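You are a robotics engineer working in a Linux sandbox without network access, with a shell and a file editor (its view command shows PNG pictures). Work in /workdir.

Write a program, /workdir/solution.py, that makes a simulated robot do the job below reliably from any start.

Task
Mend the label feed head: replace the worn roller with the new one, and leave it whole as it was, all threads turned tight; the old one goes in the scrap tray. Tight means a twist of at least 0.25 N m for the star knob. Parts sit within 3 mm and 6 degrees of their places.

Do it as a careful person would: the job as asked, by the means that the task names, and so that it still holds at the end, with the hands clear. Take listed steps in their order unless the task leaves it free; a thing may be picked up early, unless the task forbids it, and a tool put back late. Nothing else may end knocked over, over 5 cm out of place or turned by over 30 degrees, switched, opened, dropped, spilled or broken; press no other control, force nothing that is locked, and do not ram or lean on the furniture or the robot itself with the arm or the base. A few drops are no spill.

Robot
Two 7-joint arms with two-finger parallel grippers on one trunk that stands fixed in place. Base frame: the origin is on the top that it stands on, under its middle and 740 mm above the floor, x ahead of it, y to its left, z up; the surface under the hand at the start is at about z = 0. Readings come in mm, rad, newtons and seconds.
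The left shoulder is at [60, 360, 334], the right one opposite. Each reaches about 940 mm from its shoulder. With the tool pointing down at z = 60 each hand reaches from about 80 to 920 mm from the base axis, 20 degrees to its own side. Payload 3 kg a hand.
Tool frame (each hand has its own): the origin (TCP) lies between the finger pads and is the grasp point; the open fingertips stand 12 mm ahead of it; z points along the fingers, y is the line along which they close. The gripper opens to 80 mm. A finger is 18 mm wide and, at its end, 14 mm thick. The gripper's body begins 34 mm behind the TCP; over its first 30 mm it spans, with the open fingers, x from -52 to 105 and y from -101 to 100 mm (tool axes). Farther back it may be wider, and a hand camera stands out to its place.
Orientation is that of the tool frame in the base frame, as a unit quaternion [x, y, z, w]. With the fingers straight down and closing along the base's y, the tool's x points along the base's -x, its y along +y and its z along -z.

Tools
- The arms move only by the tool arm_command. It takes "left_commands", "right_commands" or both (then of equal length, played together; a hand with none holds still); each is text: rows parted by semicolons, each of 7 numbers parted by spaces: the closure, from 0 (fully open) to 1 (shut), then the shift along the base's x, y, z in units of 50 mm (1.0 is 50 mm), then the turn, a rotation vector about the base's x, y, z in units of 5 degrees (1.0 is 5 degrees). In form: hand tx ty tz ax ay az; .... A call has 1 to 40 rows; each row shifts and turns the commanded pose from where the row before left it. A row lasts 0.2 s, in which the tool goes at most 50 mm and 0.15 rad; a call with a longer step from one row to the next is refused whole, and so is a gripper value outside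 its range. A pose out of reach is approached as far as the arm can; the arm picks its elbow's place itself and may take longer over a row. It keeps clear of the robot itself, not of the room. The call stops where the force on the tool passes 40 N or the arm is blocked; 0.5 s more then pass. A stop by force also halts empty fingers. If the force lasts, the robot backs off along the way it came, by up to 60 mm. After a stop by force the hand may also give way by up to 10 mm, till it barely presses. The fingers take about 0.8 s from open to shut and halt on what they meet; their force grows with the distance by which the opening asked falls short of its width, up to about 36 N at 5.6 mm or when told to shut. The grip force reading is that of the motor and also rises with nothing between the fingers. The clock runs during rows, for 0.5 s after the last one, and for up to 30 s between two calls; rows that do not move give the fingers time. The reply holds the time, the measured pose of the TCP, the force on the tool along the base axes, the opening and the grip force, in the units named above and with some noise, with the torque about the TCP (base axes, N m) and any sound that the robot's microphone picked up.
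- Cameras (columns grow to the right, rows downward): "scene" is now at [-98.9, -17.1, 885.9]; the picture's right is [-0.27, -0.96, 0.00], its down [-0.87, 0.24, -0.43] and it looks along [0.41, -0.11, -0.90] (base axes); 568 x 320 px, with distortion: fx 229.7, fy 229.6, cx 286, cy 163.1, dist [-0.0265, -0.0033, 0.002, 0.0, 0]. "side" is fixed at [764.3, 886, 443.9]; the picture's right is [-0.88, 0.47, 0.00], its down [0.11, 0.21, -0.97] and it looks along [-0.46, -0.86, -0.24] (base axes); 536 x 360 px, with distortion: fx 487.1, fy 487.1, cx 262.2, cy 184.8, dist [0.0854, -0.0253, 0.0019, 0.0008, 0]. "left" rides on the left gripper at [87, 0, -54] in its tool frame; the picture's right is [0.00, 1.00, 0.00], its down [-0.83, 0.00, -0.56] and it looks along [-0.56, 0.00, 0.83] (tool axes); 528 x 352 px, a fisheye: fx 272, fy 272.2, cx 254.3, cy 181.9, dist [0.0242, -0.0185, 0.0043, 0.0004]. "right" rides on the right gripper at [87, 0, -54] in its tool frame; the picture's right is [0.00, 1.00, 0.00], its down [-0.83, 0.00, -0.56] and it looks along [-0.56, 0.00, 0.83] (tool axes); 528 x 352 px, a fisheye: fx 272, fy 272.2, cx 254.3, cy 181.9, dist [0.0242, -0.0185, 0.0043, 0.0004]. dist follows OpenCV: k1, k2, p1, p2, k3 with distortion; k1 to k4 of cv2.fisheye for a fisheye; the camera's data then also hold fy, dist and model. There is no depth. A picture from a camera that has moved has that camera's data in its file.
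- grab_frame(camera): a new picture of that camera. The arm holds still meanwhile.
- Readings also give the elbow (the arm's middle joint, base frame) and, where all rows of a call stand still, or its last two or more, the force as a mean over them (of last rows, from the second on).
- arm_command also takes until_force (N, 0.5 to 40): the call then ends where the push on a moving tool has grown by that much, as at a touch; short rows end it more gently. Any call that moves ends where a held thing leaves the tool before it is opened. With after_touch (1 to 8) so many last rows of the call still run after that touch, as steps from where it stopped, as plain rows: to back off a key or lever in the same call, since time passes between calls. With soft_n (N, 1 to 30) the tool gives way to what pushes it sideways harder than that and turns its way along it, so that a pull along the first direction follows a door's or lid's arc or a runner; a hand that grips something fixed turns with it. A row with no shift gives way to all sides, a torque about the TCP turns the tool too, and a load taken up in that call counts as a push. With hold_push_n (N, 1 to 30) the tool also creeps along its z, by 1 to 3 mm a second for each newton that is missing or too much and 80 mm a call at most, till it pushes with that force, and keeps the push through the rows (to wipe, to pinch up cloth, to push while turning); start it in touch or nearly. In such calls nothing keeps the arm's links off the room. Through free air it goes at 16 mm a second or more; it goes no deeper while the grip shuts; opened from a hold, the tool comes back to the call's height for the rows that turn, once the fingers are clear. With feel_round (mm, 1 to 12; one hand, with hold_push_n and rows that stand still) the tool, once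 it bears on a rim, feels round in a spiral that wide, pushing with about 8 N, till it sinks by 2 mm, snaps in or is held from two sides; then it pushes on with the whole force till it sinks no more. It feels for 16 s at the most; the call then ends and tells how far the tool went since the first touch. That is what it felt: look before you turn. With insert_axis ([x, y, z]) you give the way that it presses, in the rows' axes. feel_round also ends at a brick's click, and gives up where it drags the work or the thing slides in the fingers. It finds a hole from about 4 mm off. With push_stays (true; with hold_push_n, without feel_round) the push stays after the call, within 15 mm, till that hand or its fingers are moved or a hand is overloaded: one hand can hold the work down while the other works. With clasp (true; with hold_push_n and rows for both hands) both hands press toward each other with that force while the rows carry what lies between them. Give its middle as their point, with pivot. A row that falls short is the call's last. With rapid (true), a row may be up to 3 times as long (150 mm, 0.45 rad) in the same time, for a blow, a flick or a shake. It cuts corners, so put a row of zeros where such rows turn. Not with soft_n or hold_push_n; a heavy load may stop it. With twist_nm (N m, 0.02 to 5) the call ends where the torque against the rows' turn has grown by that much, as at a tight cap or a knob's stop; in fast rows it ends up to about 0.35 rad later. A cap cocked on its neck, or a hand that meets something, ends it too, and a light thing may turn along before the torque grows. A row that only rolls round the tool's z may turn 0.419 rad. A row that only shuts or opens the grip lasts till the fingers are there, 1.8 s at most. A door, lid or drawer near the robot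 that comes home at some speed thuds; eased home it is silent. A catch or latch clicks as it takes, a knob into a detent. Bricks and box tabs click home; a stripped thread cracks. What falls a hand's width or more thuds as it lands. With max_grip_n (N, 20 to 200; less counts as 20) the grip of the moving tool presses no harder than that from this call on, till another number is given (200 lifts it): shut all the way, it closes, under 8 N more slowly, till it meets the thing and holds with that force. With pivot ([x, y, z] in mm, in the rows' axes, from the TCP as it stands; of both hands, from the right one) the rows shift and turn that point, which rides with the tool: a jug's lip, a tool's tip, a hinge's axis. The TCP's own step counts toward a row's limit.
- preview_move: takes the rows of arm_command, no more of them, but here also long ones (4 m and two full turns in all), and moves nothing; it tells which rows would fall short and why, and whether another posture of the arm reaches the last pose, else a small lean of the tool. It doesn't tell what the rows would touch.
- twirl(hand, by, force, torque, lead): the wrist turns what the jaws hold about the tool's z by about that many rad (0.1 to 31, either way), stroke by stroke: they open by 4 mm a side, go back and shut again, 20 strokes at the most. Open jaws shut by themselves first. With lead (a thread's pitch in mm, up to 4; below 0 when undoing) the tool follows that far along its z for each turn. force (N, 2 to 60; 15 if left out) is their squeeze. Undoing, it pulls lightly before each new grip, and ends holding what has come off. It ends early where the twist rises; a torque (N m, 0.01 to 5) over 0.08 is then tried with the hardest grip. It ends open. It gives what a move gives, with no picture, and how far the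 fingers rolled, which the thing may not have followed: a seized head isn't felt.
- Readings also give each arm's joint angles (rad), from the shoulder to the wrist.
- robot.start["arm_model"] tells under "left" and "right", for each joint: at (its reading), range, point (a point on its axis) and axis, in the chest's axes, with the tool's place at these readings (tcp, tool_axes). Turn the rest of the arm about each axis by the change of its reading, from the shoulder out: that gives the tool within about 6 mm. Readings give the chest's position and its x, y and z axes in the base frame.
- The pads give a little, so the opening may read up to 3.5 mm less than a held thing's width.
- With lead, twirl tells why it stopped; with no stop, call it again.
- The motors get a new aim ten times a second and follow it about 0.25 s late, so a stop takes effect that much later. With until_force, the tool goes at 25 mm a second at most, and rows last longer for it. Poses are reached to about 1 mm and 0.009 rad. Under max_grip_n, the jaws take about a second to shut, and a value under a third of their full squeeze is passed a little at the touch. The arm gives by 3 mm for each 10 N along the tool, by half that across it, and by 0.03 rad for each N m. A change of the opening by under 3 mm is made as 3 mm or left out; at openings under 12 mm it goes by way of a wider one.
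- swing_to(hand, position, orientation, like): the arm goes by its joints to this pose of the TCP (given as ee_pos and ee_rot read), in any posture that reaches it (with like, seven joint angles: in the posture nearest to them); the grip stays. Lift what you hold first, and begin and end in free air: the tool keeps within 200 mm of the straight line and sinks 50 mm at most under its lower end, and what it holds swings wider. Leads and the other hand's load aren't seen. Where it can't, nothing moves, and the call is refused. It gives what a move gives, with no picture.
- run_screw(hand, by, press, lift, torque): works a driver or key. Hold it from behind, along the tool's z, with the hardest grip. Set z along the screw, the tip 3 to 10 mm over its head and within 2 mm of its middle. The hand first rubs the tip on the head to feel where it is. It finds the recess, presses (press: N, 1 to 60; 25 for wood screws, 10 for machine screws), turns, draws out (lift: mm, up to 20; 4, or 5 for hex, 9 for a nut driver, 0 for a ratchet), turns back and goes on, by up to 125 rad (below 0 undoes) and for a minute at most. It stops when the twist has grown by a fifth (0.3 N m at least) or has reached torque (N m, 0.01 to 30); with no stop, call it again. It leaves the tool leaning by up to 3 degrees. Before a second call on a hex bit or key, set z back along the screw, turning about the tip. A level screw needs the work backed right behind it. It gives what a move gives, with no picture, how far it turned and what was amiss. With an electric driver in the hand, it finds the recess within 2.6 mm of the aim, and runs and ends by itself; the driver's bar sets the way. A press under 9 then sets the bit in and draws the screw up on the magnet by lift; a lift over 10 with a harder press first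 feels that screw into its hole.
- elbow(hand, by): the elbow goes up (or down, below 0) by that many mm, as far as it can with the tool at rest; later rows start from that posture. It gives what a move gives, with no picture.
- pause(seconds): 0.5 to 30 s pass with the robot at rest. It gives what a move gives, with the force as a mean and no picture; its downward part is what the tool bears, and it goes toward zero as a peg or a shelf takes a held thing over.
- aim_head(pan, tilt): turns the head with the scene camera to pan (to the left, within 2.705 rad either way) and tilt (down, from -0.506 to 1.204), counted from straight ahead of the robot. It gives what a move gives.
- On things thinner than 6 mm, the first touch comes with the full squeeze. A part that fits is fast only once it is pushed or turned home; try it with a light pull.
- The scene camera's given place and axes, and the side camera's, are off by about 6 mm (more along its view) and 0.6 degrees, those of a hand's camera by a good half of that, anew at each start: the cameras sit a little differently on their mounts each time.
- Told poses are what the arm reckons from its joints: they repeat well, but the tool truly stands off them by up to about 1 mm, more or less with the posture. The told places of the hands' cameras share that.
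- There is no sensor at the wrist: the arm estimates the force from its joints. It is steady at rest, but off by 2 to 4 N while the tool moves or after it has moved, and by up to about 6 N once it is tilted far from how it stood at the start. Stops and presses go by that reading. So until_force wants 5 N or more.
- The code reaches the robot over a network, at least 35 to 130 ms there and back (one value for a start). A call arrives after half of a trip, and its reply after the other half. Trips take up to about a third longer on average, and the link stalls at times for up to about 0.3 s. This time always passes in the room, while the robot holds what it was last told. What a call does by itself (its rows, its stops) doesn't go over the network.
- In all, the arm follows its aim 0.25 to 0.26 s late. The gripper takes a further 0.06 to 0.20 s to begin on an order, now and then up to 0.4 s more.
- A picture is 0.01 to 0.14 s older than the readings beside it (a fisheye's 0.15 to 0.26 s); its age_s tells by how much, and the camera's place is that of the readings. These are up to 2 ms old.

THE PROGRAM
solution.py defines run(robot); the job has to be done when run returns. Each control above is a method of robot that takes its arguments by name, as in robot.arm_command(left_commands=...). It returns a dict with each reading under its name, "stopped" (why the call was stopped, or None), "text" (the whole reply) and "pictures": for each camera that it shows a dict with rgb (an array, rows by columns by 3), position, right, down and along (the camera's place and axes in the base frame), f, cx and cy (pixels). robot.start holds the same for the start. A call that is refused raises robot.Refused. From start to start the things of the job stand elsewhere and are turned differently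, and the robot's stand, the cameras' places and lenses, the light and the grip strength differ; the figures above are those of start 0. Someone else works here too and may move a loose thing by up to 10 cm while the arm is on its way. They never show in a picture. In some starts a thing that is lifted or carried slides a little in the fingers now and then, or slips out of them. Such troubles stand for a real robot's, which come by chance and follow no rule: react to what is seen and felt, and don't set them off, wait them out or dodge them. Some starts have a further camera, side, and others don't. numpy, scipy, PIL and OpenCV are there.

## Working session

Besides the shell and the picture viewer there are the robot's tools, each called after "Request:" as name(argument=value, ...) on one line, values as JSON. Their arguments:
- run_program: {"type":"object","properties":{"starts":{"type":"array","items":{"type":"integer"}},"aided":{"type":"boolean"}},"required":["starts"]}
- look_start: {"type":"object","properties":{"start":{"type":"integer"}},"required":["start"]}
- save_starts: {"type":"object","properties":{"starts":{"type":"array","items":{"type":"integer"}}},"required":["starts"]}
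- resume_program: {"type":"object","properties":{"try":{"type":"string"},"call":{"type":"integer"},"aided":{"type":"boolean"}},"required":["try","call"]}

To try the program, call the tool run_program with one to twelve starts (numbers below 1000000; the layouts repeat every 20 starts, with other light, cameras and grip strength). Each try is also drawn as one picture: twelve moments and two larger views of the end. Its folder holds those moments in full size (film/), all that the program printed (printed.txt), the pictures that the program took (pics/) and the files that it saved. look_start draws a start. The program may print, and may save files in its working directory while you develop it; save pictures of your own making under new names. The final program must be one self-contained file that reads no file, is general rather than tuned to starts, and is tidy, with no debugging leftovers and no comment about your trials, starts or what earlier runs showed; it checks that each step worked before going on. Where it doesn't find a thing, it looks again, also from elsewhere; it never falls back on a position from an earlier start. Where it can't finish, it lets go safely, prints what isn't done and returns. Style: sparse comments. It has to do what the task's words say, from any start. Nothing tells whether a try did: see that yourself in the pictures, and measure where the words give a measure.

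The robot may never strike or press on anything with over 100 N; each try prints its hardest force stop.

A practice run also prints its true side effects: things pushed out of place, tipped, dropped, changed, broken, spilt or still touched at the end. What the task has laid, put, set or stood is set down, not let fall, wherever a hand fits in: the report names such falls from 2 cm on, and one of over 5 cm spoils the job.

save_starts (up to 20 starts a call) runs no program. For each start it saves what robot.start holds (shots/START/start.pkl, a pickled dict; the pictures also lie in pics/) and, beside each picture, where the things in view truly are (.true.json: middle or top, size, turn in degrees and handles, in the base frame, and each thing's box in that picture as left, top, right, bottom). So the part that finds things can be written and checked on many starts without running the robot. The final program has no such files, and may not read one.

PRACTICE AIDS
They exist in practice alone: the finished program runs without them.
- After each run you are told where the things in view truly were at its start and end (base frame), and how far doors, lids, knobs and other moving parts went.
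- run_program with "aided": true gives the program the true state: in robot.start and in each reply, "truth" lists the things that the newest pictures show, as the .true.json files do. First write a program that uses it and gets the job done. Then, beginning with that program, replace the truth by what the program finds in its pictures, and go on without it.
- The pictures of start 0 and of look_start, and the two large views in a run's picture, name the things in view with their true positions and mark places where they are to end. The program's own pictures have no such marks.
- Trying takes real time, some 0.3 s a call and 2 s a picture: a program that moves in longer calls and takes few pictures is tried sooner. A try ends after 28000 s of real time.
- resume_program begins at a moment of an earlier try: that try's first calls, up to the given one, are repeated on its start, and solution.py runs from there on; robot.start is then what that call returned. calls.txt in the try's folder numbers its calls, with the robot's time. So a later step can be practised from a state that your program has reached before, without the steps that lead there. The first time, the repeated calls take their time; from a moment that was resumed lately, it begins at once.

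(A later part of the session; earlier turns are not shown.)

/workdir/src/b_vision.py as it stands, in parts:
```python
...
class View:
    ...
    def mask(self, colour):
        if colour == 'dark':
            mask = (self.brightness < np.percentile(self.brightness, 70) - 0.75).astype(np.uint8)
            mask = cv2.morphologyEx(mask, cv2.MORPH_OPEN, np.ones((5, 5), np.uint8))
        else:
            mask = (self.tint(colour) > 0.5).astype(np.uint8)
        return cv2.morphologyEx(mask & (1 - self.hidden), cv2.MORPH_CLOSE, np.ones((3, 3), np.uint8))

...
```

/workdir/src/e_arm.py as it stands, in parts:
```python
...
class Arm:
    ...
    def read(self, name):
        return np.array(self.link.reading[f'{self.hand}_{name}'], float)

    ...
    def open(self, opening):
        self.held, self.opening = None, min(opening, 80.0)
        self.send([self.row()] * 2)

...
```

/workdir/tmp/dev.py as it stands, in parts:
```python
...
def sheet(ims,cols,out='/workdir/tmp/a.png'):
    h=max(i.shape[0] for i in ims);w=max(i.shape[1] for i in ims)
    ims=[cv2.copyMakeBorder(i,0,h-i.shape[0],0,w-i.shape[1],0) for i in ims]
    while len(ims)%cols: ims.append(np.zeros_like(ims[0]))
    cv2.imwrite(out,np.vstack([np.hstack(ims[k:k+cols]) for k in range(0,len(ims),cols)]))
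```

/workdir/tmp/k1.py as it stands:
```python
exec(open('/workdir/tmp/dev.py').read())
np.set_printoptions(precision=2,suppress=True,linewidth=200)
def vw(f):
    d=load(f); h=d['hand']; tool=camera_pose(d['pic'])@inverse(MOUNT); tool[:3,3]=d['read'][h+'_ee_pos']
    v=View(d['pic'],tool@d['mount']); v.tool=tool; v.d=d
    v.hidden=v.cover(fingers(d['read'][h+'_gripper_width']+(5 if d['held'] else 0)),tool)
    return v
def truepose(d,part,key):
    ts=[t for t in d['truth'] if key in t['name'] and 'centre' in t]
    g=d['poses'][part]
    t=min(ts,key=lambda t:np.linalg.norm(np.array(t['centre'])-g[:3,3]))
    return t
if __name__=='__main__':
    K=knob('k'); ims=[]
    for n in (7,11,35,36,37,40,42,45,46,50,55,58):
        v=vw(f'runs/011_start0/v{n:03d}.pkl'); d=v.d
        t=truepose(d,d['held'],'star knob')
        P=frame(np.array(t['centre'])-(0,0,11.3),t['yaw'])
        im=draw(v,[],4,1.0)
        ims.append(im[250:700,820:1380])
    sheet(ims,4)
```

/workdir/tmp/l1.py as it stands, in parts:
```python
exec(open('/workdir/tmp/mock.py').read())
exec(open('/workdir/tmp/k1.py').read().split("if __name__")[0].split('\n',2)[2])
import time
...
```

```bash
cd /workdir && v() { grep -v '^      t=' runs/016_start$1/log.txt | grep -v '  > \|travel' | sed -n "/dropping $2/,\$p" | head -$3 | cut -c1-$4; }; echo 41; v 41 bridge 12 210; echo 45; v 45 bridge 9 210; echo 44; v 44 collar 9 210;  echo 57; v 57 first 12 200; echo 56; v 56 first 7 200; echo 58; tail -12 runs/016_start58/log.txt | grep -v '^      t=' | cut -c1-200
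```

```text
41
!! dropping bridge [ 310.6 -125.9  167.9] y-89.8 l10.5
!! Trying again: the bridge slipped out of the fingers.
    locate bridge v024 near [ 360.  -122.1    4. ] -> [ 361.1 -118.     0. ] y-87.3 l0.0 | true [361.0, -118.0, 4.0] y-87.0 l180 err [ 0.1 -0.   0. ] q (0.4, 0.86, 11)
!! Trying again: the left arm was held up: stopped in row 19 (left hand): the force on the tool passed its limit at 40 N (the readings are from after the stop); the commanded pose is now the measured one.
    sight left bridge v025 True [ 361.3 -118.2    0.1] y-87.3 l0.0 | true [361.0, -118.0, 4.0] y-87.0 l180 err [ 0.3 -0.2  0.1] q [0.85, 0.08, 0.07, 0.73, 0.05, 0.05]
!! Trying again: the fingers met something on their way to the bridge.
    locate bridge v029 near [ 360.2 -121.3    4. ] -> [ 361.2 -118.1    0. ] y-87.3 l0.0 | true [361.0, -118.0, 4.0] y-87.0 l180 err [ 0.2 -0.1  0. ] q (0.42, 0.85, 11)
!! Trying again: the left arm was held up: stopped in row 21 (left hand): the force on the tool passed its limit at 40 N (the readings are from after the stop); the commanded pose is now the measured one.
!! Trying again: the left arm was held up: stopped in row 5 (left hand): the force on the tool passed its limit at 40 N (the readings are from after the stop); the commanded pose is now the measured one.
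!! Trying again: the left arm was held up: stopped in row 5 (left hand): the force on the tool passed its limit at 40 N (the readings are from after the stop); the commanded pose is now the measured one.
!! Trying again: the left arm was held up: stopped in row 17 (left hand): the force on the tool passed its limit at 40 N (the readings are from after the stop); the commanded pose is now the measured one.
!! Trying again: the left arm was held up: stopped in row 5 (left hand): the force on the tool passed its limit at 40 N (the readings are from after the stop); the commanded pose is now the measured one.
45
44
!! dropping collar [280.2 -44.7 141.9] y-100.2 l0.6
!! Trying again: the collar slipped out of the fingers.
    locate collar v021 near [280.3 -44.5   6. ] -> [280.2 -45.    0. ] y-0.1 l0.0 | true [280.0, -45.0, 6.0] y-102.0 l0 err [0.2 0.  0. ] q (0.83, 0.84, 8)
    sight right collar v022 True [280.1 -44.2   0. ] y-0.1 l0.0 | true [280.0, -45.0, 6.0] y-102.0 l0 err [0.1 0.8 0. ] q [0.76]
!! Trying again: the fingers met something on their way to the collar.
    locate collar v026 near [280.2 -44.5   6. ] -> [280.4 -45.1   0. ] y0.1 l0.0 | true [280.0, -45.0, 6.0] y-102.0 l0 err [ 0.4 -0.1  0. ] q (0.84, 0.88, 8)
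    sight right collar v027 True [280.2 -44.2  -0. ] y0.1 l0.0 | true [280.0, -45.0, 6.0] y-102.0 l0 err [ 0.2  0.8 -0. ] q [0.8]
!! Trying again: the fingers met something on their way to the collar.
    locate collar v031 near [280.9 -42.8   6. ] -> [280.7 -44.1   2.3] y-1.4 l11.2 | true [280.0, -45.0, 6.0] y-102.0 l0 err [-0.2  0.1  2.2] q (0.41, 0.48, 8)
57
!! dropping first star knob [295.3 162.6 192.7] y-117.3 l48.3
!! Trying again: the first star knob slipped out of the fingers.
    locate first star knob v011 near [388.9 157.2  11.3] -> [397.4 158.9   0. ] y22.5 l0.0 | true [398.0, 159.0, 12.0] y-37.0 l180 err [-0.6 -0.1 -0.7] q (0.93, 0.93, 8)
    sight right first star knob v012 False None  q [0.34, 0.26, 0.25, 0.25, 0.33, 0.2]
!! Trying again: the first star knob is not where it was.
    locate first star knob v016 near [393.7 157.4  11.3] -> [397.3 158.8   0. ] y22.6 l0.0 | true [398.0, 159.0, 12.0] y-37.0 l180 err [-0.7 -0.2 -0.7] q (0.93, 0.94, 8)
    sight right first star knob v017 False None  q [0.3, 0.28, 0.32, 0.23, 0.29, 0.26]
!! Trying again: the first star knob is not where it was.
    locate first star knob v021 near [399.8 161.9  11.3] -> None | true [398.0, 159.0, 12.0] y-37.0 l180 err [ 1.8  2.9 10.6] q (0.32, 0.36, 8)
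!! Trying again: the first star knob is not in sight.
    locate first star knob v035 near [399.9 161.9  11.3] -> None | true [398.0, 159.0, 12.0] y-37.0 l180 err [ 1.9  2.9 10.6] q (0.34, 0.38, 8)
!! Trying again: the first star knob is not in sight.
56
!! dropping first star knob [315.4 -24.2 192.5] y-146.5 l49.9
!! Trying again: the first star knob slipped out of the fingers.
    preview fails [306.  -7. 420.] [223.  96. 420.] [140. 200. 420.] [140. 200. 141.] [237.   0.   0.] (row 5: the arm would meet the other arm; short by 18.0 mm and 0.157 rad; OTHER)
    locate first star knob v011 near [140.  200.1  11.3] -> None | true [129.0, 209.0, 12.0] y-42.0 l180 err [11.  -8.9 10.6] q (0.31, 0.31, 8)
    preview fails [139. 199. 260.] [224.  90. 260.] [308. -19. 260.] [308. -19. 260.] [189.   0.   0.] (row 1: the arm would meet the other arm; short by 75.0 mm and 0.0 rad; OTHER)
!! Trying again: the first star knob is not in sight.
    preview fails [306.  -8. 420.] [223.  96. 420.] [140. 200. 420.] [140. 200. 141.] [237.   0.   0.] (row 5: the arm would meet the other arm; short by 19.0 mm and 0.175 rad; OTHER)
58
  > inspect  t=988.0
    travel right  v064 -> [254.7 100.4 195. ] yaw [180.1   0.    0. ] twist 68
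!! Stopped, as the bridge does not look seated. Not done: check the head.
  > withdraw  t=991.6 q [0.47, 0.08, 0.11]
    travel right  v065 -> [ 464.1 -212.9  420. ] yaw [65.  0.  0.] twist 0
!! robot time 1005.7 real 1666 pictures 65
```

```bash
cd /workdir && cat > tmp/w2.py <<'EOF'
exec(open('/workdir/tmp/k1.py').read().split("if __name__")[0])
ims=[]
for a in sys.argv[1:]:
    v=vw(f'runs/{a.split(":")[0]}.pkl')
    im=np.clip(v.rgb[...,::-1]*1.1,0,255).astype(np.uint8)
    if ':' in a:
        for c in cv2.findContours(v.mask(a.split(':')[1]),cv2.RETR_LIST,cv2.CHAIN_APPROX_NONE)[0]: cv2.polylines(im,[c],True,(0,255,0),1)
    cv2.putText(im,a[9:],(5,15),0,.5,(0,255,0)); ims.append(im)
sheet(ims,3)
EOF
python tmp/w2.py 016_start41/v025 016_start44/v022 016_start57/v011:orange 016_start57/v012 016_start58/v065 016_start49/v030; grep 'travel\|until_force.: 10' runs/016_start44/log.txt | tail -42 | head -4 | cut -c1-200;  grep -A3 'sight left bridge v025' runs/016_start41/log.txt | cut -c1-200; grep -B1 'sight left bridge v025' runs/016_start41/log.txt | head -1; grep -B1 -A4 -m1 'sight right collar v022' runs/016_start44/log.txt | cut -c1-200
```

```text
      t=379.7 arm_c r n=7 {'until_force': 10} p=[279.6, -44.5, 20.1] w=47.2 F=[1.0, 0.1, -1.0] Mz=0.0 ['stopped in row 5 : changed by as much as was asked']
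    travel right  v027 -> [ 464.1 -212.9  420. ] yaw [65.  0.  0.] twist 0
    travel left  v027 -> [280.2 -44.2 260. ] yaw [-196.4    0.     0. ] twist -90
    travel left  v028 -> [280.9 -42.8 136. ] yaw [3.7 0.  0. ] twist 110
    sight left bridge v025 True [ 361.3 -118.2    0.1] y-87.3 l0.0 | true [361.0, -118.0, 4.0] y-87.0 l180 err [ 0.3 -0.2  0.1] q [0.85, 0.08, 0.07, 0.73, 0.05, 0.05]
      t=381.8 arm_c l n=3  p=[364.5, -117.1, 37.4] w=57.0 F=[13.0, 9.3, 30.2] Mz=-0.31 
      t=382.9 arm_c l n=9 {'until_force': 10} p=[363.5, -117.4, 37.8] w=57.4 F=[-0.1, -1.9, 1.1] Mz=0.1 ['stopped in row 3 : passed its limit at 47 N (the readings are from after the stop)']
      t=384.1 arm_c l n=3  p=[364.3, -116.9, 67.3] w=57.4 F=[2.2, 1.1, 0.7] Mz=0.04 
    travel left  v024 -> [ 361.1 -118.    36. ] yaw [-87.3   0.    0. ] twist 15
    travel right  v021 -> [280.2 -45.   40. ] yaw [89.9  0.   0. ] twist -10
    sight right collar v022 True [280.1 -44.2   0. ] y-0.1 l0.0 | true [280.0, -45.0, 6.0] y-102.0 l0 err [0.1 0.8 0. ] q [0.76]
      t=347.5 arm_c r n=3  p=[280.2, -43.7, 29.6] w=47.2 F=[1.1, 0.3, -1.0] Mz=0.09 
      t=349.0 arm_c r n=7 {'until_force': 10} p=[280.5, -43.2, 20.1] w=47.2 F=[-0.7, 2.0, -2.0] Mz=0.07 ['stopped in row 5 : passed its limit at 40 N (the readings are from after the stop)']
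      t=350.1 arm_c r n=3  p=[280.3, -43.6, 50.3] w=47.2 F=[-0.2, 1.6, -2.6] Mz=-0.03 
!! Trying again: the fingers met something on their way to the collar.
```

View /workdir/tmp/a.png

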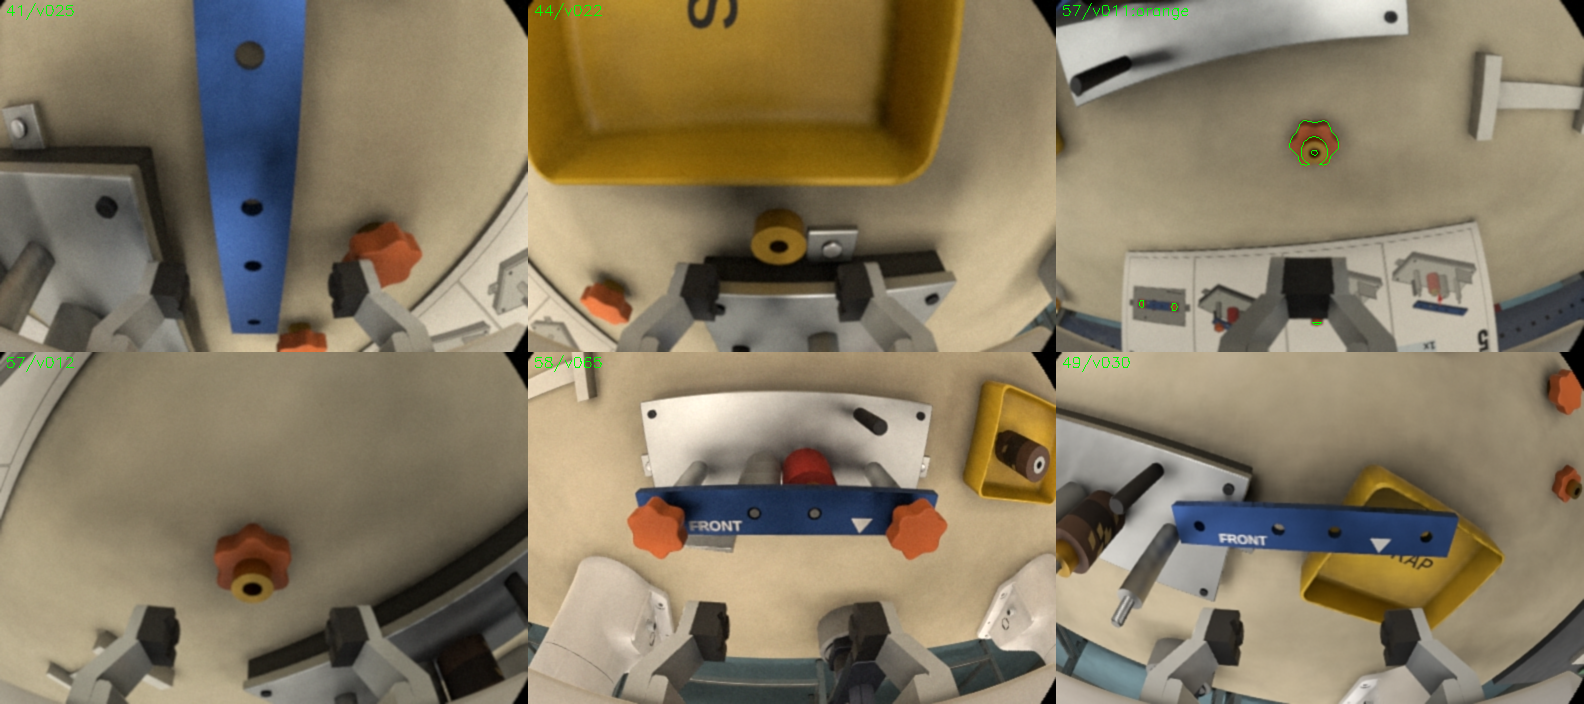

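```bash
cd /workdir && grep -v '^      t=' runs/016_start49/log.txt | grep -v '  > ' | sed -n "/dropping bridge/,\$p" | head -19 | cut -c1-190 | tail -15; echo; grep -B3 -A1 'was held up' runs/016_start58/log.txt | grep -v '  > \|!!' | cut -c1-170 | head -16; grep -h 'stance\|locate' runs/016_start{47,58,49}/log.txt | grep -v 'stance.*l0.0' | cut -c1-170
```

```text
    travel right  v025 -> [322.9 -70.8 134. ] yaw [92.7  0.   0. ] twist 0
    travel right  v026 -> [322.9 -70.8 134. ] yaw [-17.3   0.    0. ] twist -110
    locate bridge v027 near [322.9 -70.8   4. ] -> [312.4 -74.9  29.7] y111.0 l11.7 | true [310.0, -74.0, 40.0] y-67.0 l6 err [ 2.7 -0.2 -6.4] q (0.27, 0.31, 11)
    travel right  v027 -> [313.1 -72.4  83.5] yaw [110.4 -11.3   3.1] twist 17
    sight right bridge v028 False None  q [0.39, 0.07, 0.06, 0.43, 0.11, 0.09]
!! Trying again: the bridge is not where it was.
    travel right  v028 -> [312.7 -74.2 260. ] yaw [3.5 0.  0. ] twist -90
    travel right  v029 -> [321.  -71.9 134. ] yaw [202.8   0.    0. ] twist 110
    travel right  v030 -> [321.  -71.9 134. ] yaw [92.8  0.   0. ] twist 0
    travel right  v031 -> [321.  -71.9 134. ] yaw [-17.2   0.    0. ] twist -110
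    locate bridge v032 near [321.  -71.9   4. ] -> None | true [310.0, -74.0, 40.0] y-67.0 l6 err [ 11.    2.1 -32. ] q (0.29, 0.29, 11)
    travel right  v032 -> [312.7 -74.2 260. ] yaw [183.5   0.    0. ] twist 90
    travel right  v033 -> [ 464.1 -212.9  420. ] yaw [65.  0.  0.] twist 0
    travel right  v034 -> [ 631.2 -814.3  184. ] yaw [116.5   0.    0. ] twist 110
    travel right  v035 -> [ 631.2 -814.3  184. ] yaw [6.5 0.  0. ] twist 0

    preview fails [ 293. -151.  155.] [172.  41. 155.] [ 51. 232. 155.] [ 51. 232.  84.] [ 51. 232.  50.] [80. 15. -3.] (row 6: the arm would meet the robot's body; short
    preview fails [ 293. -151.  155.] [172.  41. 155.] [ 51. 232. 155.] [ 51. 232.  84.] [ 51. 232.  50.] [100.  15.   3.] (row 6: the arm would meet the robot's body; sh
      t=460.6 arm_c r n=20  p=[65.4, 225.4, 154.9] w=63.8 F=[0.1, -0.2, 3.8] Mz=-0.1 ["stopped in row 17 : the arm was blocked (arm near the robot's body)"]
--
    preview fails [ 65. 225. 155.] [ 58. 229. 155.] [ 51. 232. 155.] [ 51. 232.  84.] [ 51. 232.  50.] [80. 15. -3.] (row 4: the arm would meet the robot's body; short by
    preview fails [ 65. 225. 155.] [ 58. 229. 155.] [ 51. 232. 155.] [ 51. 232.  84.] [ 51. 232.  50.] [100.  15.   3.] (row 4: the arm would meet the robot's body; short
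      t=464.9 arm_c r n=7  p=[51.5, 230.1, 151.8] w=63.8 F=[0.5, 0.3, 4.9] Mz=-0.14 ["stopped in row 5 : the arm was blocked (arm near the robot's body)"]
--
    preview fails [ 52. 230. 152.] [ 51. 231. 152.] [ 51. 232. 152.] [ 51. 232.  84.] [ 51. 232.  50.] [80. 15. -3.] (row 4: the arm would meet the robot's body; short by
    preview fails [ 52. 230. 152.] [ 51. 231. 152.] [ 51. 232. 152.] [ 51. 232.  84.] [ 51. 232.  50.] [100.  15.   3.] (row 4: the arm would meet the robot's body; short
      t=469.2 arm_c r n=7  p=[51.5, 231.0, 150.0] w=63.8 F=[0.0, -0.4, 3.4] Mz=-0.04 ["stopped in row 5 : the arm was blocked (arm near the robot's body)"]
--
    preview fails [306.  -7. 420.] [179. 112. 420.] [ 51. 231. 420.] [ 51. 231.  84.] [ 51. 231.  49.] [90. 30. -0.] (row 7: the arm would meet the robot's body; short by
    preview fails [306.  -7. 420.] [219. 156. 420.] [ 51. 231. 420.] [ 51. 231.  84.] [ 51. 231.  49.] [90. 30. -0.] (row 7: the arm would meet the robot's body; short by
      t=500.2 arm_c r n=18  p=[82.0, 216.4, 143.5] w=63.8 F=[0.2, -0.8, 2.8] Mz=-0.08 ["stopped in row 16 : the arm was blocked (arm near the robot's body)"]
    locate second star knob v015 near [180.8 -40.1  11.3] -> [180.1 -40.5   0. ] y30.3 l0.0 | true [180.0, -40.0, 12.0] y-149.0 l0 err [ 0.1 -0.5 -0.7] q (0.94, 0.95, 8)
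    locate worn roller v030 near [323.5 -44.2  28. ] -> [333.1 -46.4  26.5] y-1.2 l0.0 | true [333.0, -46.0, 54.0] y-131.0 l0 err [ 0.1 -0.4  0.5] q (0.18, 0.99, 8)
    locate new roller v042 near [349.1 386.1  28. ] -> [336.  412.3  20. ] y38.4 l89.3 | true [354.0, 395.0, 20.0] y-141.0 l90 err [-0.5 -4.6  0.3] q (0.22, 0.47, 8)
    locate worn roller v024 near [212.4 345.3  28. ] -> None | true [390.0, 32.0, 28.0] y-100.0 l0 err [-177.6  313.3   28. ] q (0.09, 0.29, 8)
    locate worn roller v028 near [331.7  66.4  28. ] -> [389.6  32.1   0. ] y-0.2 l0.0 | true [390.0, 32.0, 28.0] y-100.0 l0 err [-0.4  0.1  0. ] q (0.23, 1.0, 8)
    locate new roller v040 near [162.5 211.8  28. ] -> [162.6 212.6   0. ] y2.1 l0.0 | true [163.0, 212.0, 28.0] y36.0 l180 err [-0.4  0.6  0. ] q (0.16, 0.99, 8)
    locate collar v049 near [451.6 233.3   6. ] -> [450.6 233.2   0. ] y0.1 l0.0 | true [451.0, 233.0, 6.0] y-100.0 l180 err [-0.4  0.2 -0. ] q (0.97, 0.98, 8)
    locate second star knob v015 near [ 373.4 -232.6   11.3] -> [ 356.5 -232.5   16.9] y89.8 l90.5 | true [378.0, -233.0, 16.0] y88.0 l90 err [-10.2   0.3   0.8] q (0.38,
    stance right v017 [-3.   1.8  2.8] y1.2 l18.0
    locate second star knob v022 near [ 437.4 -297.2   11.3] -> [ 440.9 -299.4    0. ] y29.0 l0.0 | true [441.0, -299.0, 12.0] y89.0 l180 err [-0.1 -0.4 -0.7] q (0.94, 0.
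    locate bridge v027 near [322.9 -70.8   4. ] -> [312.4 -74.9  29.7] y111.0 l11.7 | true [310.0, -74.0, 40.0] y-67.0 l6 err [ 2.7 -0.2 -6.4] q (0.27, 0.31, 11)
    locate bridge v032 near [321.  -71.9   4. ] -> None | true [310.0, -74.0, 40.0] y-67.0 l6 err [ 11.    2.1 -32. ] q (0.29, 0.29, 11)
    locate bridge v037 near [ 631.2 -814.3    4. ] -> None | true [310.0, -74.0, 40.0] y-67.0 l6 err [ 321.2 -740.3  -32. ] q (0.17, 0.21, 11)
```

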